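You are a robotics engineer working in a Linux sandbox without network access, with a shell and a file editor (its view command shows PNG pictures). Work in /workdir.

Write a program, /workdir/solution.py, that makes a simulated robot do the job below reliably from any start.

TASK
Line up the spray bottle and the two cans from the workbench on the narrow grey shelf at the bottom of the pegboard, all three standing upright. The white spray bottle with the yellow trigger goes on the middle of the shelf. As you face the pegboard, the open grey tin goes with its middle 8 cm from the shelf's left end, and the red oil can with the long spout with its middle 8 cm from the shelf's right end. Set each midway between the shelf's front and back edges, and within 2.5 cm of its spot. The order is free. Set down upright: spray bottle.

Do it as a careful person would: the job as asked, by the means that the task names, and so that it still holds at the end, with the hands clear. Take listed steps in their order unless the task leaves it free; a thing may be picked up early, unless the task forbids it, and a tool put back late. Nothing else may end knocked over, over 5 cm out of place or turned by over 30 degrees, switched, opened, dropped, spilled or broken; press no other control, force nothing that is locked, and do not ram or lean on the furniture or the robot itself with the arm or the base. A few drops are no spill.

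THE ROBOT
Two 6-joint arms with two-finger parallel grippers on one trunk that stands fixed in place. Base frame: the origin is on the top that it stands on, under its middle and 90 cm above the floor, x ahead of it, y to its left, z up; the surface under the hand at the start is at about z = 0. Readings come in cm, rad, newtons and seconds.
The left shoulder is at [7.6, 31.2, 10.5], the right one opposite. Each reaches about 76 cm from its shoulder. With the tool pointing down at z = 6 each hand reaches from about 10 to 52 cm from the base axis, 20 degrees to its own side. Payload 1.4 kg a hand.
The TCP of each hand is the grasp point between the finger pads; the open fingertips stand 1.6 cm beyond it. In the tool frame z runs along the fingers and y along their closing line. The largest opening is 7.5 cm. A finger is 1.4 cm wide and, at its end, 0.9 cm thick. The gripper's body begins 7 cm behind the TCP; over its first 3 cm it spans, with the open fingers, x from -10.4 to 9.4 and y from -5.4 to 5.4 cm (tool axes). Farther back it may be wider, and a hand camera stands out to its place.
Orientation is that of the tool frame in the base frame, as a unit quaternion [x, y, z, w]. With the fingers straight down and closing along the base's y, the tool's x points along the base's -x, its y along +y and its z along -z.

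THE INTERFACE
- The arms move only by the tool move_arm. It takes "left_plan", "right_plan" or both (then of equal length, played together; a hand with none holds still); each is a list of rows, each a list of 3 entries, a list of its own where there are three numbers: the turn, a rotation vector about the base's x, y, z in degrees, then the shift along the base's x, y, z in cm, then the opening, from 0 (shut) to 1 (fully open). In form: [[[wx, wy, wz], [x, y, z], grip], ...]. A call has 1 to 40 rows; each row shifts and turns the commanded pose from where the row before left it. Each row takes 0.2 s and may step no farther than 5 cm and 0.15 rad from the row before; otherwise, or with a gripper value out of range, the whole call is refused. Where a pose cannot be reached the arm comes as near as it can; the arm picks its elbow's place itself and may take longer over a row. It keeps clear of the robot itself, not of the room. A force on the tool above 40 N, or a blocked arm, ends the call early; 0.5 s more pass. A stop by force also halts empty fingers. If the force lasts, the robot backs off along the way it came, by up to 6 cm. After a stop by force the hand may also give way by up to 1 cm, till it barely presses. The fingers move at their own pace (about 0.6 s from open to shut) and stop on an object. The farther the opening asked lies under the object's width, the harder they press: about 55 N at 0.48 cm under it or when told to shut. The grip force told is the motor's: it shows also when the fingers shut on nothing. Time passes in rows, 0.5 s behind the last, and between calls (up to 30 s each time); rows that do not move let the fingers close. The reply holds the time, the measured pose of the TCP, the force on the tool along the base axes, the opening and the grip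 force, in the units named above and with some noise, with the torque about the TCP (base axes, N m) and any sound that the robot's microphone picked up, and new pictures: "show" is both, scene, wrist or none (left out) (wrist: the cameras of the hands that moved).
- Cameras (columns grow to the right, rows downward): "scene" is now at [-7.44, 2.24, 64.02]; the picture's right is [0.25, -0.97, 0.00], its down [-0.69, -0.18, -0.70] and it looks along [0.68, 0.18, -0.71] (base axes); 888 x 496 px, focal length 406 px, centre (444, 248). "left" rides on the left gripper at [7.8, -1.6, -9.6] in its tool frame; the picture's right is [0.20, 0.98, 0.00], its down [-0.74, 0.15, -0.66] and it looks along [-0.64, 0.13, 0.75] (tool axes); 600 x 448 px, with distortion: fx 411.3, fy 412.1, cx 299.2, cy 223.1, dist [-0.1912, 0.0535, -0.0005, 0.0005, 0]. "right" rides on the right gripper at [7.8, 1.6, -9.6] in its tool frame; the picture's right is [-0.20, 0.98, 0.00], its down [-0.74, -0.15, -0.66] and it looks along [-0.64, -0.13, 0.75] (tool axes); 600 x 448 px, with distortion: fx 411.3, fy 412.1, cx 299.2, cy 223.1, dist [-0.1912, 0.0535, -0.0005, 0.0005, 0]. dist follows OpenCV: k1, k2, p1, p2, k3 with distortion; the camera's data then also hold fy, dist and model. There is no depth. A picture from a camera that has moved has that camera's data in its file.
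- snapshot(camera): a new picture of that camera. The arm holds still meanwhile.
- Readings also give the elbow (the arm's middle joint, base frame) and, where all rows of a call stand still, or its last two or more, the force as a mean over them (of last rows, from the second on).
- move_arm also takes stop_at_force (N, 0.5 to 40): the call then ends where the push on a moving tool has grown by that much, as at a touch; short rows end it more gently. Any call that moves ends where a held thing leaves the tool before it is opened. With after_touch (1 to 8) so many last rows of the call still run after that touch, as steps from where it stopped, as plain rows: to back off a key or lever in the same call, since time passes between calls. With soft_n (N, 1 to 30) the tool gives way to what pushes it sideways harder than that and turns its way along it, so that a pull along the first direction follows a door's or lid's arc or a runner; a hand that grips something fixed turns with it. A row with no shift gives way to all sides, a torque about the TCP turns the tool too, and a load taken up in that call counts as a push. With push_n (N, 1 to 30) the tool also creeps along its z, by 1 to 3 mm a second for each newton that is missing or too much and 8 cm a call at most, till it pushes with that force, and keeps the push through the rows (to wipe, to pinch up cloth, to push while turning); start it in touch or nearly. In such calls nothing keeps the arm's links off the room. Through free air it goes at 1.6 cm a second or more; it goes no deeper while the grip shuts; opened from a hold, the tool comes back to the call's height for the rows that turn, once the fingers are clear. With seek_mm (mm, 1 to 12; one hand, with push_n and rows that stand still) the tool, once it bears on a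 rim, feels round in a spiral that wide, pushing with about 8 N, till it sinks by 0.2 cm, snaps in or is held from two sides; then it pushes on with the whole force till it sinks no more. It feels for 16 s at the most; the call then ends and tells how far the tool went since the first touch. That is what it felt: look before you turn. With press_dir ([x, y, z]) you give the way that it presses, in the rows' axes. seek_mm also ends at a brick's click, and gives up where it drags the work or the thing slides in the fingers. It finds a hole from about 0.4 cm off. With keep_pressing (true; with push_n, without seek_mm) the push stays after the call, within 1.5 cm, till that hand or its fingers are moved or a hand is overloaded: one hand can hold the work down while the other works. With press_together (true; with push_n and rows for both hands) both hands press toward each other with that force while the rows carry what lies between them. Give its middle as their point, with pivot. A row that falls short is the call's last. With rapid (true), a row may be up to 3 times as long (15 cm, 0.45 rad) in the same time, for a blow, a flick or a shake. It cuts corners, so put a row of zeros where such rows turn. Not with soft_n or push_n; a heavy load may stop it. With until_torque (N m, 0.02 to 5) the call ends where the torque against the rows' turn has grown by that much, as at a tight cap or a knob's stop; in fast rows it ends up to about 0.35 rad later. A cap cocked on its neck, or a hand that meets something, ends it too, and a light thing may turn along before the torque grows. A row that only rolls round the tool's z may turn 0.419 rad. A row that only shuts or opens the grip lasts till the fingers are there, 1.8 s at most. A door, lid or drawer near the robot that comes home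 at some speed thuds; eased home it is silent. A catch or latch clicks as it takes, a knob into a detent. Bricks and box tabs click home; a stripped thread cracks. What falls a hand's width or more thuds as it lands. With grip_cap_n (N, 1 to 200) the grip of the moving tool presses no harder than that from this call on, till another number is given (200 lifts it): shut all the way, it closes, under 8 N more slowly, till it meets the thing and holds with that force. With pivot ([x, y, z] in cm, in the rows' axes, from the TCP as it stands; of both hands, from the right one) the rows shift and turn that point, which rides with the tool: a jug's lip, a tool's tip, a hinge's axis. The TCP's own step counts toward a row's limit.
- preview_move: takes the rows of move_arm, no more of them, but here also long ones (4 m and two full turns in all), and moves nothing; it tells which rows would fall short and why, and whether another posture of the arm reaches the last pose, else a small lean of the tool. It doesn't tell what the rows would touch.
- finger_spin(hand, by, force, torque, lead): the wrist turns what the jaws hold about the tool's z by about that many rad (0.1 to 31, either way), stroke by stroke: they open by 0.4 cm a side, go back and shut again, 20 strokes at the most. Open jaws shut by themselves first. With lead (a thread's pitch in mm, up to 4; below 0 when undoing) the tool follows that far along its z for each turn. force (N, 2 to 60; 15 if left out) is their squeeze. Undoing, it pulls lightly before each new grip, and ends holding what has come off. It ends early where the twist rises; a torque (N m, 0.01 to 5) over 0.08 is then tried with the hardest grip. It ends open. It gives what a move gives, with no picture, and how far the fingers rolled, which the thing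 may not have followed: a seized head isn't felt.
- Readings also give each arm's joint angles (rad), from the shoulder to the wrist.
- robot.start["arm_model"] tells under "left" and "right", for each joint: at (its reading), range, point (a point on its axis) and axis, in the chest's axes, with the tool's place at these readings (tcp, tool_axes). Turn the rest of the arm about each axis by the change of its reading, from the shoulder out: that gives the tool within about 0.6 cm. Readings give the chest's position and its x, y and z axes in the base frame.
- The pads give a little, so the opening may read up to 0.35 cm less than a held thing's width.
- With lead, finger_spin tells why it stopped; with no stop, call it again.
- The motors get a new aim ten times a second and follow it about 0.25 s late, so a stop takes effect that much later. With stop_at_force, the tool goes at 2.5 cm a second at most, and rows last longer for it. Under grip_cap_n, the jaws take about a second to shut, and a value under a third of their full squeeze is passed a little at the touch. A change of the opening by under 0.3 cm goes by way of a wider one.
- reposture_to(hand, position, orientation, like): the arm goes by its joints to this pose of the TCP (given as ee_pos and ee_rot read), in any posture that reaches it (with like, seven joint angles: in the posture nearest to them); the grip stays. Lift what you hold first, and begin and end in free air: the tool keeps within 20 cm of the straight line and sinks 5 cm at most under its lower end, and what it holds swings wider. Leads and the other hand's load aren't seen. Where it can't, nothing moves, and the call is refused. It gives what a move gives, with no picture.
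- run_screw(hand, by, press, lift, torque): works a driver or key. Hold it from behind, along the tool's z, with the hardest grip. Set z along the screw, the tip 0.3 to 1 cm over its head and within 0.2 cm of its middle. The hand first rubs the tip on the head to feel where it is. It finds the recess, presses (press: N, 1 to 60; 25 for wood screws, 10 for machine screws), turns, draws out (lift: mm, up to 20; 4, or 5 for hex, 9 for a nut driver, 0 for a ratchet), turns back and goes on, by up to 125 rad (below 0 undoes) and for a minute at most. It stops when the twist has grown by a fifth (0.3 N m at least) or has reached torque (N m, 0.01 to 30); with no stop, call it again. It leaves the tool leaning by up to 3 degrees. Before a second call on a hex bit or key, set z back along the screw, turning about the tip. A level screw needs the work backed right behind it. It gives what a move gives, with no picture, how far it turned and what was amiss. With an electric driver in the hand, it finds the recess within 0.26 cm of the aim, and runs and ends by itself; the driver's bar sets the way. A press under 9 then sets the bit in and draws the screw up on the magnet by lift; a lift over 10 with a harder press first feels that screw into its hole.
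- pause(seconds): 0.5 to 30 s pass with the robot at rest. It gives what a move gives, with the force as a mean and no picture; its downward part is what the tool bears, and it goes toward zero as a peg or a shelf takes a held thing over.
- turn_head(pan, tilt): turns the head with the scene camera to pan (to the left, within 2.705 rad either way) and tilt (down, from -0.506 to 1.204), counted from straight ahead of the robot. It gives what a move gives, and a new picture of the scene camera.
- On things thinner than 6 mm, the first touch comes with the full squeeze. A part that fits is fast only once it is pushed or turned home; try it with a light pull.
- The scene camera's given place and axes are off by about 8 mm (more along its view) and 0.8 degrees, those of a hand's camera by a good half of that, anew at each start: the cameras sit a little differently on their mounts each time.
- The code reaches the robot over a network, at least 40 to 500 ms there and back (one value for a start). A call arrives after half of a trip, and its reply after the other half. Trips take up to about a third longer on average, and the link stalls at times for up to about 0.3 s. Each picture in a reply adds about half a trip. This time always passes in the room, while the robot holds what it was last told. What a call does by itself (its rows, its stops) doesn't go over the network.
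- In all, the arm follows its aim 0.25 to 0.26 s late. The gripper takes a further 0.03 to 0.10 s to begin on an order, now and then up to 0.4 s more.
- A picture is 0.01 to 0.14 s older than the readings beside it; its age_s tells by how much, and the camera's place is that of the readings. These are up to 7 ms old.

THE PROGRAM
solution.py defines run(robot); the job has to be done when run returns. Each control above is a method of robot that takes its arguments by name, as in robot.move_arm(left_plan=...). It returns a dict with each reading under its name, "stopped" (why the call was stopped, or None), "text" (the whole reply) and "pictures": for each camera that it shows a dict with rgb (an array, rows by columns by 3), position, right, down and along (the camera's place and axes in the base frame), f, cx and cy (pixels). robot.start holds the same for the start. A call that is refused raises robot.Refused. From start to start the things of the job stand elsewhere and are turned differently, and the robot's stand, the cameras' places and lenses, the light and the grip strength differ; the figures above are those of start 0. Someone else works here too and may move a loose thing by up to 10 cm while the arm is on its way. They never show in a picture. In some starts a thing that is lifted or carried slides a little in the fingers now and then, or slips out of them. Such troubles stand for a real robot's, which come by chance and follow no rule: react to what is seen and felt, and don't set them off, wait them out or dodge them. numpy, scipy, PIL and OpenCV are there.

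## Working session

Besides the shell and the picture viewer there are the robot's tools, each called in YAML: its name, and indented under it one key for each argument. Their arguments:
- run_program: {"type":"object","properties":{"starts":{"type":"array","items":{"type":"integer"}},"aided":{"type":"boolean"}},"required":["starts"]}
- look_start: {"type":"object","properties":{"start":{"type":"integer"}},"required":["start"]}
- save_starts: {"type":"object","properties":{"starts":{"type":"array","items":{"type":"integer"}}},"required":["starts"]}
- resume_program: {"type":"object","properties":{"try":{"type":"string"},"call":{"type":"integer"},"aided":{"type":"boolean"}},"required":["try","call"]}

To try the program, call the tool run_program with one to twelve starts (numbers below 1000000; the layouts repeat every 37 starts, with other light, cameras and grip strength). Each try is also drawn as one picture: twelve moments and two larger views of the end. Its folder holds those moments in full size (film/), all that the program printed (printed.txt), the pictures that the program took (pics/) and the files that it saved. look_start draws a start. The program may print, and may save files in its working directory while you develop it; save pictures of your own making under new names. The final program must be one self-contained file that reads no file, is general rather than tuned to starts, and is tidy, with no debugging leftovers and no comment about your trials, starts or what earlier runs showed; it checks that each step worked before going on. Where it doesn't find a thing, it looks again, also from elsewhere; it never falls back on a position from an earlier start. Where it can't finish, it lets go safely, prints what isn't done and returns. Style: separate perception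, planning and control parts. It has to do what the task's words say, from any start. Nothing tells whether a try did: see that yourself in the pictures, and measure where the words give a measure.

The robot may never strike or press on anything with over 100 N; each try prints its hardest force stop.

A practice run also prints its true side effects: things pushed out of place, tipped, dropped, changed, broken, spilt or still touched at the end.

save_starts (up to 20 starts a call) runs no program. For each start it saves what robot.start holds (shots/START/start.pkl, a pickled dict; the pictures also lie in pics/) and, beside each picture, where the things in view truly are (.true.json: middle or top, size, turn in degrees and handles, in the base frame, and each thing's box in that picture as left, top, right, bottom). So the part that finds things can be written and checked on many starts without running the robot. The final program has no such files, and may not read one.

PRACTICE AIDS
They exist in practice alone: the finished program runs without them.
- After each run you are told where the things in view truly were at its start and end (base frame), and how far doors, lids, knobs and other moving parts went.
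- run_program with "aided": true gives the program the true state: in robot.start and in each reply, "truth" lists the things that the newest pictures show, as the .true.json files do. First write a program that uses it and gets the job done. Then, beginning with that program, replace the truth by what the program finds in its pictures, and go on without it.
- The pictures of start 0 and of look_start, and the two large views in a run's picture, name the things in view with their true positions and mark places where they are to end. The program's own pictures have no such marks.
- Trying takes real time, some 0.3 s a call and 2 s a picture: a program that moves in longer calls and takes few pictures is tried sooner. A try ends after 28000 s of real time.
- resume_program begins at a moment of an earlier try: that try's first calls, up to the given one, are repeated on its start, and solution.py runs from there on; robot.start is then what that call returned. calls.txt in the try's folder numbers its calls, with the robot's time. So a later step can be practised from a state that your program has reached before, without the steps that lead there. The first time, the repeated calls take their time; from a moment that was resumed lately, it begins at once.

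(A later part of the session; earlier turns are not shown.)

View /workdir/v/a.png

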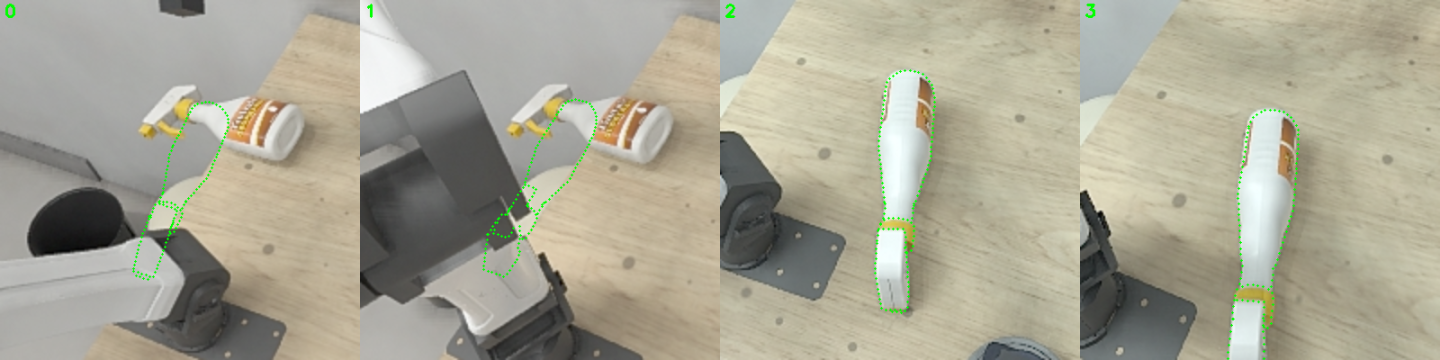

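```bash
cd /workdir && wc -l parts/*.py && cat parts/10_base.py
```

```text
  432 parts/10_base.py
  175 parts/20_see.py
  241 parts/22_fit.py
  234 parts/24_world.py
  375 parts/30_plan.py
   90 parts/40_hand.py
  249 parts/50_job.py
 1796 total
"""Line up the tin, the spray bottle and the oil can on the pegboard's shelf.

The file has four parts: models (shapes and kinematics), perception, planning
and control.  Lengths are in cm and angles in rad.  Poses are 4 x 4 matrices in
the base frame.  The pegboard's grid of holes is the common reference of the
head camera and the hand camera.
"""
import copy
import itertools
from collections import namedtuple
from contextlib import suppress

import cv2
import numpy as np
from scipy.ndimage import distance_transform_edt
from scipy.optimize import least_squares
from scipy.sparse import csr_matrix
from scipy.sparse.csgraph import dijkstra
from scipy.spatial import cKDTree
from scipy.spatial.transform import Rotation

deg = np.radians
UP = np.array([0.0, 0.0, 1.0])


# =============================================================================
# Models
# =============================================================================

def shift(offset):
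    offset = np.asarray(offset, float)
    pose = np.tile(np.eye(4), offset.shape[:-1] + (1, 1))
    pose[..., :3, 3] = offset
    return pose


def turn(axis, angle):
    """Rotation about the x (0), y (1) or z (2) axis."""
    angle = np.asarray(angle, float)
    pose = np.tile(np.eye(4), angle.shape + (1, 1))
    a, b = (axis + 1) % 3, (axis + 2) % 3
    pose[..., a, a] = pose[..., b, b] = np.cos(angle)
    pose[..., b, a] = np.sin(angle)
    pose[..., a, b] = -pose[..., b, a]
    return pose


def rigid(rotation, position):
    pose = shift(position)
    pose[:3, :3] = rotation.as_matrix()
    return pose


def inverse(pose):
    back = shift(np.zeros(pose.shape[:-2] + (3,)))
    back[..., :3, :3] = np.swapaxes(pose[..., :3, :3], -1, -2)
    return back @ shift(-pose[..., :3, 3])


def apply(pose, points):
    return points @ np.swapaxes(pose[..., :3, :3], -1, -2) + pose[..., None, :3, 3]


def nudge(pose, step):
    """The pose shifted by step[:3] and turned about its origin by step[3:]."""
    moved = pose.copy()
    moved[:3, :3] = Rotation.from_rotvec(step[3:]).as_matrix() @ pose[:3, :3]
    moved[:3, 3] += step[:3]
    return moved


def difference(pose, reference):
    """The step that nudges the reference onto the pose."""
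    spin = Rotation.from_matrix(pose[:3, :3] @ reference[:3, :3].T)
    return np.r_[pose[:3, 3] - reference[:3, 3], spin.as_rotvec()]


def distance(pose, other):
    return np.linalg.norm(pose[..., :3, 3] - other[..., :3, 3], axis=-1)


def heading(pose):
    return np.arctan2(pose[..., 1, 0], pose[..., 0, 0])


def lean(pose):
    return np.arccos(np.clip(pose[..., 2, 2], -1, 1))


def wrap(angle):
    return (angle + np.pi) % (2 * np.pi) - np.pi


def unit(vectors):
    return vectors / np.maximum(np.linalg.norm(vectors, axis=-1, keepdims=True), 1e-9)


def tool_pose(coords):
    """Pose from x, y, z, heading, bank and pitch below the horizon."""
    coords = np.asarray(coords, float)
    return (shift(coords[..., :3]) @ turn(2, coords[..., 3]) @ turn(0, coords[..., 4])
            @ turn(1, coords[..., 5] + np.pi / 2))


def tool_coords(pose):
    level = (pose @ turn(1, -np.pi / 2))[..., :3, :3]
    return np.concatenate([pose[..., :3, 3], np.stack([
        np.arctan2(-level[..., 0, 1], level[..., 1, 1]),
        np.arcsin(np.clip(level[..., 2, 1], -1, 1)),
        np.arctan2(-level[..., 2, 0], level[..., 2, 2])], -1)], -1)


# ---- The arm -----------------------------------------------------------------

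FULL_OPENING = 7.5
WRIST_STIFFNESS = 1280.0    # N cm per rad

# Spheres (x, y, z, radius) that cover the links, each in its link's frame.
UPPER_ARM = np.array([[0, 0, z, 4.0] for z in (5, 10, 15, 20)]
                     + [[0, y, 26.4, 4.6] for y in (-2, 2)])
FOREARM = np.array([[-6.5, y, 4, 4.0] for y in (-2, 2)]
                   + [[-6, 0, z, 4.0] for z in (8.5, 12.5, 16.5, 20.5, 24.5)])
WRIST = np.array([[0, 0, 3.5, 4.0], [-4.5, 0, 7.2, 3.6], [-7.3, 0, 7.2, 3.6]])
PALM = np.array([[-4.4, 0, z, 3.3] for z in (-10.5, -13.5, -16.6)]
                + [[x, y, -7.9, 1.7] for x in (-7.7, -5.3, -2.9, -0.6)
                   for y in (-3.5, -1.2, 1.2, 3.5)])
HAND_CAMERA = np.array([[8.0, 1.7, -10.6, 1.8]]
                       + [[x, 0.2 * x, 0.2 * x - 12.3, 0.9] for x in (0.8, 2.5, 4.2, 5.9)])
# A finger's spheres (x, z, radius) lie against the plane of its pad.
FINGER = np.array([
    [0.4, 1.15, 0.5], [0.3, 0.3, 0.6], [-0.7, 0.2, 0.6], [0.2, -0.8, 0.7], [-1.0, -0.9, 0.7],
    [-2.2, -0.8, 0.7], [0.0, -2.2, 0.9], [-1.7, -2.3, 0.9], [-3.5, -2.0, 0.9], [-0.2, -3.7, 1.15],
    [-2.6, -3.8, 1.15], [-5.2, -3.4, 1.15], [-0.3, -5.3, 1.3], [-2.6, -5.3, 1.3],
    [-4.9, -5.3, 1.3], [-7.1, -4.9, 1.3], [-9.1, -5.4, 1.3]])
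# Cross-sections of a finger: z, its back and front x, and its thickness.
FINGER_SECTIONS = [(1.55, -0.5, 0.58, 0.27), (0.1, -1.76, 0.75, 0.4), (-1.3, -2.73, 0.83, 0.57),
                   (-5.0, -4.72, 0.96, 1.94), (-6.5, -6.2, 1.17, 1.94)]
FOOT_RADIUS = 5.5
# The robot keeps these points at the hand camera farther from the arm's foot than their size asks for.
GUARDED, GUARD_HEIGHT, GUARD_RADIUS = np.linspace([6.5, -1.4, 0], [11.2, -1.8, -10.3], 5), 6.1, 8.7
HEAD_POST, POST_RADIUS = np.array([[0, 0, 0], [-6.5, 0, 65.0]]), 5.5


def finger_spheres(opening):
    x, z, radius = FINGER.T
    return np.vstack([np.c_[x, side * (opening / 2 + radius), z, radius] for side in (-1, 1)])


class Arm:
    """Kinematics of one arm.  Its joint angles are zero with the arm straight up."""

    JOINTS = [0, 1, 3, 4, 5, 6]
    STRAIGHT = np.array([0, 0, 0, 0, np.pi / 2, 0])

    def __init__(self, start, side):
        self.side = side
        model = start["arm_model"][side]
        at, axes, points, ranges = (np.array(model[key], float)[self.JOINTS]
                                    for key in ("at", "axis", "point", "range"))
        mirror = np.sign(axes[0, 2])
        self.signs = np.array([mirror, 1, 1, 1, mirror, mirror])
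        self.limits = np.sort(self.signs * (ranges.T - self.STRAIGHT), axis=0)
        pose, places = shift(start["chest position"]), []
        for angle, axis, point in zip(self.STRAIGHT - at, unit(axes), points):
            places.append(apply(pose, point)[0])
            pose = pose @ rigid(Rotation.from_rotvec(angle * axis), point) @ shift(-point)
        foot, shoulder, elbow, wrist, cross, roll = places
        self.foot = foot * [1, 1, 0]
        cross = np.r_[roll[:2], cross[2]]
        chain = [self.foot, shoulder, elbow, wrist, cross, apply(pose, np.array(model["tcp"]))[0]]
        self.links = np.diff(chain, axis=0) * [1, 0, 1]
        self.palm = np.vstack([PALM, HAND_CAMERA * [1, mirror, 1, 1]])
        # The true arm differs from the read one by a shift of its foot and by joint offsets.
        self.error = np.zeros(9)

    def read_joints(self, reading):
        angles = np.array(reading[self.side + "_joint angles"])[self.JOINTS]
        return self.signs * (angles - self.STRAIGHT)

    def read_pose(self, reading):
        return rigid(Rotation.from_quat(reading[self.side + "_ee_rot"]),
                     reading[self.side + "_ee_pos"])

    def frames(self, joints):
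        """Frames of upper arm, forearm, wrist and tool."""
        q = np.moveaxis(joints, -1, 0)
        upper = shift(self.foot) @ turn(2, q[0]) @ shift(self.links[0]) @ turn(1, q[1])
        fore = upper @ shift(self.links[1]) @ turn(1, q[2])
        wrist = fore @ shift(self.links[2]) @ turn(1, q[3])
        tool = wrist @ shift(self.links[3]) @ turn(0, q[4]) @ turn(2, q[5]) @ shift(self.links[4])
        return upper, fore, wrist, tool

    def solve(self, pose):
        """Joint angles for tool poses, and whether the arm is long enough."""
        cross = (pose @ shift(-self.links[4]))[..., :3, 3] - self.foot
        swing = np.arctan2(cross[..., 1], cross[..., 0])
        local = turn(2, -swing) @ pose
        dip = np.arctan2(local[..., 0, 2], local[..., 2, 2]) % (2 * np.pi)
        out = (np.hypot(cross[..., 0], cross[..., 1]) - self.links[0, 0]
               - self.links[3, 2] * np.sin(dip))
        high = cross[..., 2] - self.links[0, 2] - self.links[3, 2] * np.cos(dip)
        upper, fore = np.linalg.norm(self.links[1:3], axis=1)
        cosine = (out ** 2 + high ** 2 - upper ** 2 - fore ** 2) / (2 * upper * fore)
        bend = np.arccos(np.clip(cosine, -1, 1))
        shoulder = (np.arctan2(out, high)
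                    - np.arctan2(fore * np.sin(bend), upper + fore * np.cos(bend)))
        elbow = bend - np.arctan2(self.links[2, 0], self.links[2, 2])
        joints = np.stack([swing, shoulder, elbow, dip - shoulder - elbow,
                           -np.arcsin(np.clip(local[..., 1, 2], -1, 1)),
                           np.arctan2(local[..., 1, 0], local[..., 1, 1])], -1)
        return joints, np.abs(cosine) < np.cos(0.25)

    def true_frames(self, joints, error=None):
        error = self.error if error is None else error
        return [shift(error[:3]) @ frame for frame in self.frames(joints + error[3:])]

    def true_pose(self, read_pose, error=None):
        return self.true_frames(self.solve(read_pose)[0], error)[-1]

    def joints_for(self, pose):
        """Joint readings that put the tool truly at the poses, and their slack to the limits."""
        joints, reached = self.solve(shift(-self.error[:3]) @ pose)
        joints = joints - self.error[3:]
        slack = np.minimum(joints - self.limits[0], self.limits[1] - joints).min(-1)
        return joints, np.where(reached, slack, -1.0)

    def sag(self, joints, weight):
        """How far the soft joints of the wrist give under a weight in the hand."""
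        _, _, wrist, tool = self.frames(joints)
        lever, give = tool[..., :3, 3] - wrist[..., :3, 3], np.zeros(joints.shape)
        give[..., 3] = np.cross(lever, wrist[..., :3, 1])[..., 2]
        give[..., 4] = np.cross(lever - self.links[3, 2] * wrist[..., :3, 2], wrist[..., :3, 0])[..., 2]
        return give * weight / WRIST_STIFFNESS

    def hand_spheres(self, opening):
        return np.vstack([self.palm, finger_spheres(opening)])

    def spheres(self, joints, opening):
        """Centres and radii of the spheres that cover the arm; the hand's come last."""
        parts = UPPER_ARM, FOREARM, WRIST, self.hand_spheres(opening)
        centres = [apply(frame, part[:, :3]) for frame, part in zip(self.true_frames(joints), parts)]
        return np.concatenate(centres, -2), np.concatenate([part[:, 3] for part in parts])

    def pieces(self, reading):
        """The spheres that cover the arm at a reading, in groups with a convex outline."""
        centres, radii = self.spheres(self.read_joints(reading), reading[self.side + "_grip_width"])
        ends = np.cumsum([len(UPPER_ARM), len(FOREARM), len(WRIST), 3, len(PALM) - 3,
                          len(HAND_CAMERA), len(FINGER)])
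        foot = self.foot + np.outer([2, self.links[0, 2]], UP), np.full(2, FOOT_RADIUS - 1)
        return list(zip(np.split(centres, ends), np.split(radii, ends))) + [foot]


# ---- The pegboard and what is fixed around it ----------------------------------
# Board frame: on the bench under the middle of the board's face, x into the board.

HOLE_PITCH = 2.54
HOLE_COLUMNS, HOLE_ROWS = 32, 24
FIRST_HOLE = np.array([-15.5 * HOLE_PITCH, 16.28])
SHELF_LENGTH, SHELF_DEPTH, SHELF_TOP, LIP_TOP = 48.0, 9.8, 25.8, 27.2
BENCH_LEFT_END = 13.0

# Boxes as (x from, x to, y from, y to, z from, z to).
SHELF = np.array([[-SHELF_DEPTH, 0, -SHELF_LENGTH / 2, SHELF_LENGTH / 2, 25.0, SHELF_TOP],
                  [-SHELF_DEPTH, 0.2 - SHELF_DEPTH, -SHELF_LENGTH / 2, SHELF_LENGTH / 2, 25.0, LIP_TOP]])
SUPPORTS = np.vstack([SHELF, [[0, 100, -40, 40, 15, 77],                # board
                              [1, 100, -200, 200, 0, 200]]])            # wall
FITTINGS = np.array([[-8.5, 0, 11.1, 11.7, 44.5, 47.1],                 # lower hooks
                     [-8.5, 0, -11.7, -11.1, 44.5, 47.1],
                     [-8.5, 0, 29.5, 34.0, 44.0, 47.1],
                     [-8.5, 0, -34.0, -29.5, 44.0, 47.1],
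                     [-10.5, 0, -34.0, 34.0, 64.0, 68.0],               # upper hooks
                     [-2.6, -1.2, -18.1, -14.9, 48.4, 66.0],            # spanner
                     [-6.0, 0, 26.0, 38.0, 55.0, 68.0],                 # roll of tape
                     [-22.0, 1, -200, -44.0, 50.0, 60.0],               # wall shelf
                     [-19.5, -1.5, -78.5, -55.5, 0, 2.2]])              # bench scale


def on_shelf(pose):
    return pose[..., 2, 3] > SHELF_TOP / 2


def standing(pose):
    return lean(pose) < deg(45)


def surface_under(poses):
    """The places on the shelf or the bench under poses."""
    places = poses[..., :3, 3].copy()
    places[..., 2] = SHELF_TOP * on_shelf(poses)
    return shift(places)


def stood_up(pose):
    """The pose made upright on the shelf or the bench."""
    return surface_under(pose) @ turn(2, heading(pose))


def box_distance(points, boxes, limit):
    """Distance of each point from the nearest box, up to a limit; negative inside."""
    points = np.ascontiguousarray(np.moveaxis(points, -1, 0), np.float32)
    flat = points.reshape(3, -1)
    near = ((boxes[:, 0::2] < flat.max(1) + limit) & (boxes[:, 1::2] > flat.min(1) - limit)).all(1)
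    nearest = np.full(points.shape[1:], limit, np.float32)
    for box in boxes[near].astype(np.float32):
        x, y, z = (np.maximum(box[2 * k] - points[k], points[k] - box[2 * k + 1]) for k in range(3))
        outside = np.sqrt(np.maximum(x, 0) ** 2 + np.maximum(y, 0) ** 2 + np.maximum(z, 0) ** 2)
        nearest = np.minimum(nearest, outside + np.minimum(np.maximum(np.maximum(x, y), z), 0))
    return nearest


# ---- The things ----------------------------------------------------------------
# A thing's frame lies in the middle of its foot.  It is made of convex parts, and
# a part is a stack of closed rings of points.

Part = namedtuple("Part", "colour rings")


def loft(colour, profile, count=32):
    """Part from rows of z, the half axes of an oval, and how much it bulges toward a rectangle."""
    angles = np.linspace(0, 2 * np.pi, count, endpoint=False)
    return Part(colour, np.array([
        np.c_[np.c_[a * np.cos(angles), b * np.sin(angles)] * (1 + bulge * np.sin(2 * angles[:, None]) ** 2),
              np.full(count, z)] for z, a, b, bulge in profile]))


def lathe(colour, profile, count=32):
    """Part from rows of z and radius."""
    return loft(colour, [(z, radius, radius, 0) for z, radius in profile], count)


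def slab(colour, outline, width):
    """Part from an outline in x and z, and a width in y."""
    x, z = np.array(outline, float).T
    return Part(colour, np.array([np.c_[x, np.full(len(x), y), z] for y in (-width / 2, width / 2)]))


def tube(colour, path):
    """Parts along rows of x, z and radius."""
    path = np.array(path, float)
    along = unit(np.gradient(path[:, :2], axis=0))
    angles = np.linspace(0, 2 * np.pi, 8, endpoint=False)
    rings = np.array([np.c_[x + r * dz * np.cos(angles), r * np.sin(angles), z - r * dx * np.cos(angles)]
                      for (x, z, r), (dx, dz) in zip(path, along)])
    return [Part(colour, rings[k:k + 2]) for k in range(len(path) - 1)]


def finger_parts(opening):
    fingers = np.array([[[(x, side * (opening / 2 + y), z)
                          for x, y in ((back, 0), (front, 0), (front, thickness), (back, thickness))]
                         for z, back, front, thickness in FINGER_SECTIONS] for side in (-1, 1)])
    return [Part("dark", rings[k:k + 2]) for rings in fingers for k in range(len(rings) - 1)]


def box_corners(box):
    return np.array(list(itertools.product(box[0:2], box[2:4], box[4:6])), float)


def thin_out(points, spacing):
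    return points[np.unique(np.round(points / spacing), axis=0, return_index=True)[1]]


def skin(rings, open_top):
    """Points that cover a part's surface closely."""
    def subdivide(rows):
        counts = np.ceil(np.linalg.norm(np.diff(rows, axis=0), axis=-1).max(-1) / 0.2).astype(int)
        return np.concatenate([np.linspace(a, b, n + 1) for a, b, n in zip(rows, rows[1:], counts)])

    middles = np.broadcast_to(rings.mean(1, keepdims=True), rings.shape)
    sheet = subdivide(np.concatenate([middles[:1], rings] + ([] if open_top else [middles[-1:]])))
    sheet = np.swapaxes(sheet, 0, 1)
    return subdivide(np.concatenate([sheet, sheet[:1]])).reshape(-1, 3)


class Thing:
    """A thing of the job: its spot along the shelf, weight, centre of mass, shape and ways to lie."""

    CELL, REACH = 0.4, 9.0

    def __init__(self, name, spot, weight, balance, rolls, parts, open_top=False):
        self.name, self.spot, self.weight, self.parts = name, spot, weight, parts
        self.points = thin_out(np.vstack([skin(part.rings, open_top) for part in parts
                                          if len(part.rings) > 1]), 0.25)
        self.outline = thin_out(self.points, 1.8)
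        self.height = self.points[:, 2].max()
        self.middle = self.height / 2 * UP
        self.corner = self.points.min(0) - self.REACH
        free = np.ones(self.cells(self.points.max(0) + self.REACH) + 1, bool)
        free[tuple(self.cells(self.points).T)] = False
        self.field = distance_transform_edt(free, self.CELL).astype(np.float32)
        self.lying = np.array([self.on_side(deg(roll), balance) for roll in rolls])

    def lowered(self, poses):
        """The poses, moved up or down till the thing just touches z = 0."""
        return shift(-apply(poses, self.points)[..., 2].min(-1)[..., None] * UP) @ poses

    def on_side(self, roll, balance):
        """How the thing comes to lie with its middle over the origin, at a roll about its axis."""
        poses = self.lowered(turn(1, deg(np.arange(80, 125))) @ turn(2, roll))
        pose = poses[np.argmin(apply(poses, balance * UP)[:, 0, 2])]
        return shift(-apply(pose, self.middle)[0] * [1, 1, 0]) @ pose

    def cells(self, points):
        return np.rint((points - self.corner) / self.CELL).astype(int)

    def gap(self, points):
        """Distance of points, given in the thing's frame, from its surface."""
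        cells = np.moveaxis(self.cells(points), -1, 0)
        return self.field.flat[np.ravel_multi_index(cells, self.field.shape, mode="clip")]


END_SPOT = SHELF_LENGTH / 2 - 8.0
TIN = Thing("grey tin", END_SPOT, 1.0, 2.5, [0], [
    lathe("grey", [(0, 4.28), (6.05, 4.25)], 48),
    lathe("hollow", [(6.05, 4.25)], 48)], open_top=True)
BOTTLE = Thing("spray bottle", 0.0, 5.3, 7.0, [0, 90, 180, 270], [
    loft("white", [(0, 3.8, 2.25, 0.08), (0.5, 4.0, 2.62, 0.08), (7.6, 4.0, 2.62, 0.08), (8.8, 3.8, 2.35, 0.08),
                   (11.0, 2.4, 1.9, 0.04), (13.4, 1.47, 1.47, 0)]),
    lathe("white", [(13.4, 1.35), (15.95, 1.35)]),
    lathe("yellow", [(15.95, 1.6), (18.0, 1.6)]),
    lathe("yellow", [(18.0, 1.05), (19.2, 1.05)]),
    slab("white", [(-4.35, 20.35), (-0.9, 19.2), (3.65, 19.2), (3.0, 21.4), (2.3, 21.85), (-4.35, 22.3)], 2.3),
    slab("white", [(1.45, 19.2), (3.25, 18.1), (4.0, 18.3), (3.65, 19.2)], 2.3),
    slab("yellow", [(-5.65, 20.55), (-4.4, 20.55), (-4.4, 22.0), (-5.65, 22.0)], 1.47),
    slab("yellow", [(-4.05, 19.9), (-4.55, 17.6), (-3.95, 17.6), (-3.45, 19.8)], 1.25),
    slab("yellow", [(-4.55, 17.6), (-4.3, 15.5), (-3.85, 15.5), (-3.95, 17.6)], 1.25)])
OIL_CAN = Thing("oil can", -END_SPOT, 0.9, 2.8, range(0, 360, 60), [
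    lathe("red", [(0, 3.83), (0.3, 3.88), (1.2, 3.8), (2.2, 3.62), (3.2, 3.3), (4.0, 3.0), (4.7, 2.5),
                  (5.3, 1.98), (6.05, 0.92)]),
    lathe("steel", [(6.05, 1.18), (6.8, 1.18)], 16),
    *tube("steel", [(0, 6.8, 0.27), (0, 11.0, 0.27), (0.15, 13.5, 0.23), (0.85, 15.7, 0.2),
                    (2.1, 17.5, 0.18), (3.9, 18.7, 0.13)])])
THINGS = (TIN, BOTTLE, OIL_CAN)
```

```bash
cd /workdir && cat parts/20_see.py parts/22_fit.py
```

```text
# =============================================================================
# Perception
# =============================================================================

DIRECTIONS = unit(np.array([d for d in itertools.product((-1, 0, 1), repeat=3) if any(d)], float))


def camera_pose(picture):
    axes = np.array([picture["right"], picture["down"], picture["along"]], float).T
    return rigid(Rotation.from_matrix(axes), picture["position"])


def sample(image, pixels):
    """Interpolated values of an image at an array of pixels."""
    flat = pixels.reshape(-1, 2).astype(np.float32)
    padded = np.resize(flat, (len(flat) // 1024 + 1, 1024, 2))
    values = cv2.remap(image, padded, None, cv2.INTER_LINEAR, borderMode=cv2.BORDER_REPLICATE)
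    return values.reshape((-1,) + image.shape[2:])[:len(flat)].reshape(pixels.shape[:-1] + image.shape[2:])


class View:
    """A picture with the pose of its camera and a mask of what the robot leaves free."""

    def __init__(self, picture, pose):
        self.pose = pose
        self.rgb = np.asarray(picture["rgb"], np.float32)
        self.focal = np.array([picture["f"], picture.get("fy", picture["f"])], float)
        self.centre = np.array([picture["cx"], picture["cy"]], float)
        self.distortion = np.array(picture.get("dist", [0] * 5), float)
        self.free = np.zeros(self.rgb.shape[:2], np.float32)
        self.free[2:-2, 2:-2] = 1
        self.shade = np.log(cv2.GaussianBlur(self.rgb.mean(2), (0, 0), 0.7) + 8)

    def project(self, points, pose=None):
        local = apply(inverse(self.pose if pose is None else pose), points)
        depth = np.maximum(local[..., 2], 0.2 * np.hypot(local[..., 0], local[..., 1]) + 1e-6)
        x, y = local[..., 0] / depth, local[..., 1] / depth
        if self.distortion.any():
            k1, k2, p1, p2, k3 = self.distortion
            r2 = x * x + y * y
            gain = 1 + r2 * (k1 + r2 * (k2 + r2 * k3)) + 2 * p1 * y + 2 * p2 * x
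            x, y = x * gain + p2 * r2, y * gain + p1 * r2
        return np.stack([x, y], -1) * self.focal + self.centre

    def rays(self, pixels):
        """Directions through the pixels, in the camera's frame."""
        flat = cv2.undistortPointsIter(((pixels - self.centre) / self.focal).reshape(-1, 1, 2), np.eye(3),
                                       self.distortion, None, None, (cv2.TERM_CRITERIA_COUNT, 20, 0))
        return np.c_[flat[:, 0], np.ones(len(flat))]

    def hide(self, centres, radii, free=None):
        """Take the hull of some spheres out of the free mask, or out of a copy of it."""
        points = (centres[:, None] + np.reshape(radii, (-1, 1, 1)) * DIRECTIONS).reshape(-1, 3)
        local = apply(inverse(self.pose), points)
        pixels = self.project(points[local[:, 2] > 0.45 * np.hypot(local[:, 0], local[:, 1])])
        if len(pixels):
            hull = cv2.convexHull(np.rint(pixels).astype(np.int32))
            cv2.fillConvexPoly(self.free if free is None else free, hull, 0)

    def shows(self, pixels):
        return sample(self.free, pixels) > 0.99


# ---- The pegboard's holes ------------------------------------------------------

def on_board(flat):
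    return np.insert(np.asarray(flat, float), 0, 0, axis=-1)


def hit_board(rays, camera):
    """Where rays of a camera, posed in the board frame, meet the board's face."""
    rays = rays @ camera[:3, :3].T
    return camera[1:3, 3] - rays[:, 1:] * camera[0, 3] / rays[:, :1]


def find_holes(view, camera, half_width):
    """Pixels and places of the dark dots on the picture, flattened onto the board's face."""
    scale = 6.0
    places = np.stack(np.meshgrid(np.arange(-half_width, half_width, 1 / scale), np.arange(10, 82, 1 / scale)), -1)
    pixels = view.project(on_board(places), camera)
    shade = sample(view.shade, pixels)
    smooth = cv2.GaussianBlur(shade, (0, 0), 1.5)
    rows, columns = np.nonzero(((smooth == cv2.erode(smooth, np.ones((7, 7)))) & view.shows(pixels))[7:-7, 7:-7])
    rows, columns = rows[:, None] + 7, columns[:, None] + 7
    angles = np.linspace(0, 2 * np.pi, 12, endpoint=False)
    around = rows + np.rint(6.5 * np.sin(angles)).astype(int), columns + np.rint(6.5 * np.cos(angles)).astype(int)
    ring = smooth[around]
    dot = ((ring.min(1) - smooth[rows, columns][:, 0] > 0.04) & (np.ptp(ring, axis=1) < 0.2)
           & view.shows(pixels[around]).all(1))
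    down, across = np.mgrid[-4:5, -4:5].reshape(2, -1)
    patch = rows[dot] + down, columns[dot] + across
    weights = np.clip(np.median(ring[dot], axis=1, keepdims=True) - shade[patch] - 0.02, 1e-6, None)
    return (weights[..., None] * places[patch]).sum(1) / weights.sum(1, keepdims=True)


def number_holes(places):
    """The largest patch of dots that lie a pitch apart: their indices, and columns and rows."""
    tree, links = cKDTree(places), [[] for _ in places]
    for step in np.eye(2, dtype=int):
        misses, others = tree.query(places + HOLE_PITCH * step)
        for k in np.flatnonzero(misses < 0.7):
            links[k].append((others[k], step))
            links[others[k]].append((k, -step))
    left, best = set(range(len(places))), {}
    while len(left) > len(best):
        queue = [left.pop()]
        patch = {queue[0]: np.zeros(2, int)}
        for k in queue:
            for other, step in links[k]:
                if other not in patch:
                    patch[other] = patch[k] + step
                    queue.append(other)
        left -= set(patch)
        best = max(best, patch, key=len)
    return list(best), np.array(list(best.values()))


def hole_place(columns, rows):
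    return FIRST_HOLE + HOLE_PITCH * np.stack([columns, rows], -1)


def probe_holes(view, camera, columns, rows):
    """How clearly a dark dot shows at places of the grid, from 0 to 1, and whether they are in sight."""
    probes = np.array([[0, 0], [0.9, 0], [-0.9, 0], [0, 0.9], [0, -0.9]])
    pixels = view.project(on_board(hole_place(columns, rows)[..., None, :] + probes), camera)
    shade = sample(view.shade, pixels)
    depth = np.sort(shade[..., 1:] - shade[..., :1], axis=-1)[..., 1]
    return np.clip(depth / 0.12, 0, 1), view.shows(pixels).all(-1)


def edge_evidence(view, camera, offsets):
    """Log odds that the board's outline fits the picture if the camera is shifted by whole holes."""
    across, up = reach = np.abs(offsets).max(0)
    dots, seen = probe_holes(view, camera, *np.mgrid[-across:HOLE_COLUMNS + across, -up:HOLE_ROWS + up])
    votes = seen * (3 * dots - 1.2)
    return np.array([votes[column:column + HOLE_COLUMNS, row:row + HOLE_ROWS].sum()
                     for column, row in reach - offsets])


def register(view, camera, doubt):
    """Correct a camera's pose in the board frame by the holes that it sees.

    Doubt is how far off it may be along the board, in y and z.  Gives the pose
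    and its information matrix, or None if too few holes show.
    """
    places = find_holes(view, camera, 45 + 2 * doubt[0])
    if len(places) < 10:
        return None
    used, numbers = number_holes(places)
    if len(used) < 8 or np.ptp(numbers, axis=0).min() < 1:
        return None
    rays = view.rays(view.project(on_board(places), camera))
    numbers = numbers + np.rint(np.median((places[used] - FIRST_HOLE) / HOLE_PITCH - numbers, axis=0))
    step, leeway = np.zeros(6), np.array([10, 10, 10, 0.1, 0.1, 0.1])

    def misfit(step):
        misses = hit_board(rays[used], nudge(camera, step)) - FIRST_HOLE - HOLE_PITCH * numbers
        return np.r_[misses.ravel() / 0.07, step / leeway]

    for _ in range(3):
        fit = least_squares(misfit, step, loss="soft_l1", x_scale=leeway)
        step = fit.x
        counted = (hit_board(rays, nudge(camera, step)) - FIRST_HOLE) / HOLE_PITCH
        used = np.flatnonzero(HOLE_PITCH * np.linalg.norm(counted - np.rint(counted), axis=1) < 0.3)
        numbers = np.rint(counted[used])
    if len(used) < max(8, 0.5 * len(places)):
        return None
    reach = np.ceil(3 * np.asarray(doubt) / HOLE_PITCH + np.abs(step[1:3]) / HOLE_PITCH).astype(int)
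    offsets = np.mgrid[-reach[0]:reach[0] + 1, -reach[1]:reach[1] + 1].reshape(2, -1).T
    surprise = 0.5 * (((step[1:3] + HOLE_PITCH * offsets) / doubt) ** 2).sum(1)
    best = offsets[np.argmax(edge_evidence(view, nudge(camera, step), offsets) - surprise)]
    step[1:3] += HOLE_PITCH * best
    return nudge(camera, step), fit.jac.T @ fit.jac, len(used)


# ---- Outlines ------------------------------------------------------------------

COLOURS = ("red", "yellow", "white", "grey", "hollow", "steel", "dark")
Outline = namedtuple("Outline", "points normals depths colours weights length")
Fit = namedtuple("Fit", "pose quality seen")


def ramp(values, zero, one):
    return np.clip((values - zero) / (one - zero), 0, 1)


def board_white(view, camera):
    """The colour of the board beside the holes that show, for a camera posed in the board frame."""
    columns, rows = np.mgrid[1:HOLE_COLUMNS - 2, 5:HOLE_ROWS - 2]
    dots, seen = probe_holes(view, camera, columns, rows)
    pixels = view.project(on_board(hole_place(columns + 0.5, rows + 0.5)), camera)
    values = sample(view.rgb, pixels)[seen & (dots > 0.7) & view.shows(pixels)]
    values = values[values.max(1) < 254]
    if len(values) < 30:
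        return None
    bright = values.mean(1)
    return np.median(values[bright >= np.percentile(bright, 40)], axis=0)


def colour_likeness(rgb, white, leeway):
    """How much each pixel looks like each of the COLOURS, from 0 to 1, with some leeway for the light."""
    red, green, blue = np.moveaxis(np.log((rgb + 8) / (white + 8)), -1, 0)
    light, warm, yellow = (red + green + blue) / 3, red - green, green - blue
    tint = np.abs(warm + yellow - 0.03) - 0.15 * leeway
    neutral, dim = ramp(tint, 0.24, 0.12), ramp(light - leeway, -0.05, -0.35)
    return np.stack([ramp(warm - yellow + 0.2 * leeway, 0.1, 0.4), ramp(yellow - warm + 0.3 * leeway, 0.2, 0.5),
                     neutral * ramp(light + leeway, -0.9, -0.4), neutral * dim * ramp(light, -1.9, -1.4),
                     neutral * dim, ramp(tint, 0.4, 0.2), ramp(light, -0.5, -0.9)], -1)


def outline(parts, pose, view, count=120):
    """Points of a shape, in its own frame, that lie on the borders of its colours in a view."""
    eye = apply(inverse(pose), view.pose[:3, 3])[0]
    parts = [part for part in parts if len(part.rings) > 1 or part.rings[0, 0, 2] < eye[2]]
    parts.sort(key=lambda part: -np.linalg.norm(part.rings.mean((0, 1)) - eye))
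    corners = [part.rings.reshape(-1, 3) for part in parts]
    ahead = unit(sum(unit(points - eye).mean(0) for points in corners))
    right = unit(np.cross(ahead, [0.01, 0.02, 1]))
    axes = np.c_[right, np.cross(ahead, right), ahead]

    def flatten(points):
        local = (points - eye) @ axes
        return (local[:, :2] / np.maximum(local[:, 2:], 0.2 * np.linalg.norm(local, axis=1, keepdims=True))
                ).astype(np.float32)

    # Paint the parts from back to front, as seen by a camera that faces the shape.
    rims = [points[cv2.convexHull(flatten(points), returnPoints=False)[:, 0]] for points in corners]
    hulls = [flatten(rim) for rim in rims]
    low, zoom = np.vstack(hulls).min(0), 480 / np.ptp(np.vstack(hulls), axis=0).max()
    canvas = np.full((500, 500), -1, np.int8)
    for part, hull in zip(parts, hulls):
        cv2.fillConvexPoly(canvas, np.rint(((hull - low) * zoom + 10) * 8).astype(np.int32),
                           COLOURS.index(part.colour), shift=3)
    spacing = sum(cv2.arcLength(hull, True) for hull in hulls) / (6 * count)
    rows = []
    for part, rim, hull in zip(parts, rims, hulls):
        sides, colour = np.roll(hull, -1, axis=0) - hull, COLOURS.index(part.colour)
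        way = np.r_[0, np.cumsum(np.linalg.norm(sides, axis=1))]
        stops = np.arange(min(spacing, way[-1]) / 2, way[-1], spacing)
        side = np.searchsorted(way, stops) - 1
        along = (np.roll(rim, -1, axis=0) - rim)[side]
        points = rim[side] + ((stops - way[side]) / np.diff(way)[side])[:, None] * along
        spots, outward = (flatten(points) - low) * zoom + 10, unit(sides[side][:, ::-1] * [1, -1])
        inside, outside = (canvas[tuple(np.rint(spots + step * outward).astype(int).clip(0, 499).T[::-1])]
                           for step in (-1.0, 3.0))
        depth = view.focal[0] * min(cv2.minAreaRect(hull)[1]) / 2
        rows.append(np.c_[points, along, np.tile([depth, colour], (len(points), 1))]
                    [(inside == colour) & (outside != colour)])
    rows = np.vstack(rows)

    # Keep an even sample of those in and around the picture.
    pixels = view.project(apply(pose, rows[:, :3]))
    near = np.flatnonzero((np.abs(pixels - view.centre) < view.centre + 40).all(1))
    kept = near[::max(1, len(near) // count)] if len(near) else np.arange(1)
    weights = np.where(rows[:, 7] < 2, 2.0, 1.0)
    share = weights[near].sum() / weights.sum()
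    rows, pixels, weights = rows[kept], pixels[kept], weights[kept]
    along = view.project(apply(pose, rows[:, :3] + 0.01 * rows[:, 3:6])) - pixels
    return Outline(rows[:, :3], unit(along[:, ::-1] * [1, -1]), rows[:, 6], rows[:, 7].astype(int),
                   share * weights / weights.sum(), len(near) * spacing * view.focal[0])


class Gauge:
    """Measures how well outlines lie on the edges of one view."""

    def __init__(self, view, white, leeway=0.0):
        self.view, self.white, self.leeway = view, white.astype(np.float32), leeway
        self.free, self.levels = view.free, {}

    def without(self, hulls):
        """A gauge that is blind behind the hulls of some sets of points."""
        gauge = copy.copy(self)
        gauge.free = self.free.copy()
        for points in hulls:
            self.view.hide(points, 0.25, gauge.free)
        return gauge

    def level(self, blur):
        if blur not in self.levels:
            rgb = cv2.GaussianBlur(self.view.rgb, (0, 0), 0.5 * blur)
            self.levels[blur] = rgb, colour_likeness(rgb, self.white, self.leeway)
        return self.levels[blur]

    def edges(self, shape, pixels, blur, gap):
        """Contrast across the outline at the pixels, and how well the colour inside it suits."""
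        rgb, likeness = self.level(blur)
        step = np.minimum(gap, np.maximum(shape.depths, 0.6))[:, None] * shape.normals
        inside, outside = sample(rgb, pixels - step), sample(rgb, pixels + gap * shape.normals)
        change = inside - outside
        grey = change.mean(-1, keepdims=True)
        contrast = np.linalg.norm(grey + 2.5 * (change - grey), axis=-1) / self.white.mean()
        deeper = pixels - np.minimum(blur + 1.0, shape.depths)[:, None] * shape.normals
        spots = np.rint(deeper).astype(int).clip(0, np.array(rgb.shape[1::-1]) - 1)
        return contrast, likeness[spots[..., 1], spots[..., 0], shape.colours]

    def shows(self, pixels):
        return sample(self.free, pixels) > 0.99

    def support(self, shape, poses, blur):
        """For each pose: the outline's weighted agreement with the picture, and the weight in sight."""
        pixels = self.view.project(apply(poses, shape.points))
        contrast, suits = self.edges(shape, pixels, blur, blur)
        seen = self.shows(pixels) * shape.weights
        return (seen * suits * contrast ** 2 / (contrast ** 2 + 0.012)).sum(-1), seen.sum(-1)

    def matches(self, shape, pose, reach):
        """The best edge within reach of each outline point: its pixel and how far to trust it."""
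        offsets = np.arange(-reach, reach + 0.01, 0.5)
        pixels = self.view.project(apply(pose, shape.points))
        contrast, suits = self.edges(shape, pixels + offsets[:, None, None] * shape.normals, 1.2, 0.8)
        strength = contrast * (suits + 0.05)
        peak = np.argmax(strength * np.exp(-0.5 * (offsets[:, None] / reach) ** 2), axis=0)
        near = np.abs(offsets[:, None] - offsets[peak]) <= 1.0
        mass = near * contrast ** 3 + 1e-9
        found = pixels + ((offsets[:, None] * mass).sum(0) / mass.sum(0))[:, None] * shape.normals
        best = strength[peak, np.arange(len(peak))]
        return found, self.shows(pixels) * self.shows(found) * best ** 2 / (best ** 2 + 0.005)


def merit(support, seen):
    return support - 0.4 * seen


def worth(fit):
    return merit(fit.quality * fit.seen, fit.seen)


def vary(anchor, steps):
    """Rigid motions by steps that are given in the anchor's frame."""
    motion = shift(steps[..., :3])
    motion[..., :3, :3] = Rotation.from_rotvec(steps[..., 3:]).as_matrix()
    return anchor @ motion @ inverse(anchor)


def judge(parts, pose, gauges):
    """How well a shape at a pose agrees with the views, and how much of it they show."""
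    support, seen = np.sum([gauge.support(outline(parts, pose, gauge.view), pose, 1.6)
                            for gauge in gauges], axis=0)
    return Fit(pose, support / max(seen, 1e-6), seen)


def fit_shape(parts, guess, gauges, spread, anchor=None):
    """Fit a shape whose pose is known to within a spread, given in the anchor's frame."""
    anchor, spread = guess if anchor is None else anchor, np.asarray(spread, float)
    rng = np.random.default_rng(0)
    free = np.flatnonzero(spread)
    basis = np.diag(spread)[free]

    def posed(values):
        return vary(anchor, values @ basis) @ guess

    # First close in by trying poses, on pictures that are blurred less and less.
    mean, scatter = np.zeros(len(free)), 1.4 * np.eye(len(free))
    for count in (1200, 500, 400, 300, 300):
        trials = mean + rng.normal(size=(count, len(free))) @ scatter
        poses, scores = posed(trials), -0.004 * (trials ** 2).sum(1)
        for gauge in gauges:
            shape = outline(parts, posed(mean), gauge.view, 70)
            sway = gauge.view.project(apply(poses[:40], shape.points)).std(0).mean()
            scores += merit(*gauge.support(shape, poses, next(b for b in (8, 5, 3, 1.6) if b < max(sway / 3, 2))))
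        best = trials[np.argsort(-scores)[:12]]
        mean = np.average(best, axis=0, weights=np.arange(12, 0, -1) ** 2)
        scatter = np.linalg.cholesky(np.cov(best.T).reshape(scatter.shape) + 0.06 * scatter.T @ scatter).T

    # Then pull the outline onto the nearest edges.
    for reach in (4.0, 3.0, 2.5, 2.0):
        poses = posed(mean + 0.01 * np.vstack([np.zeros(len(free)), np.eye(len(free))]))
        slopes, misses, trusts = [], [], []
        for gauge in gauges:
            shape = outline(parts, poses[0], gauge.view, 240)
            found, trust = gauge.matches(shape, poses[0], reach)
            off = ((found - gauge.view.project(apply(poses, shape.points))) * shape.normals).sum(-1)
            slopes.append((off[0] - off[1:]).T / 0.01)
            misses.append(off[0])
            # Errors of the model are shared by many points, so a view's weight is limited.
            trusts.append(trust * min(0.25, 8.0 / (trust.sum() + 1e-6)))
        slopes, misses, trusts = np.vstack(slopes), np.concatenate(misses), np.concatenate(trusts)
        step = np.zeros(len(free))
        for _ in range(5):
            weights = trusts / (1 + ((misses - slopes @ step) / (0.4 * reach)) ** 2)
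            step = np.linalg.solve(slopes.T * weights @ slopes + np.eye(len(free)),
                                   slopes.T * weights @ misses - mean)
        mean = mean + step
    return judge(parts, posed(mean), gauges)


def best_turn(parts, pose, gauges):
    """The pose turned about its upright axis so that the most of the parts' outline lies on edges."""
    def evidence(pose):
        shapes = [outline(parts, pose, gauge.view, 60) for gauge in gauges]
        return sum(np.sqrt(shape.length) * merit(*gauge.support(shape, pose, 1.6))
                   for gauge, shape in zip(gauges, shapes))

    return max(pose @ turn(2, deg(np.arange(0, 360, 6))), key=evidence)


def likely_places(parts, stances, places, gauge, count, blur=3):
    """Of all stances at all places, a few distinct poses that suit a view best."""
    tiles = np.unique(np.floor(places[:, :2] / 15), axis=0, return_inverse=True)[1].ravel()
    poses, scores = [], []
    for tile in range(tiles.max() + 1):
        here = places[tiles == tile]
        for stance in stances:
            shape = outline(parts, shift(here.mean(0)) @ stance, gauge.view, 50)
            trials = shift(here) @ stance
            score = merit(*gauge.support(shape, trials, blur))
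            poses.append(trials[np.argsort(-score)[:5]])
            scores.append(-np.sort(-score)[:5])
    poses = np.concatenate(poses)[np.argsort(-np.concatenate(scores))]
    chosen = []
    while len(poses) and len(chosen) < count:
        chosen.append(poses[0])
        poses = poses[(distance(poses, poses[0]) > 3) | (np.abs(poses[:, 2, :3] - poses[0, 2, :3]).max(1) > 0.5)]
    return chosen
```

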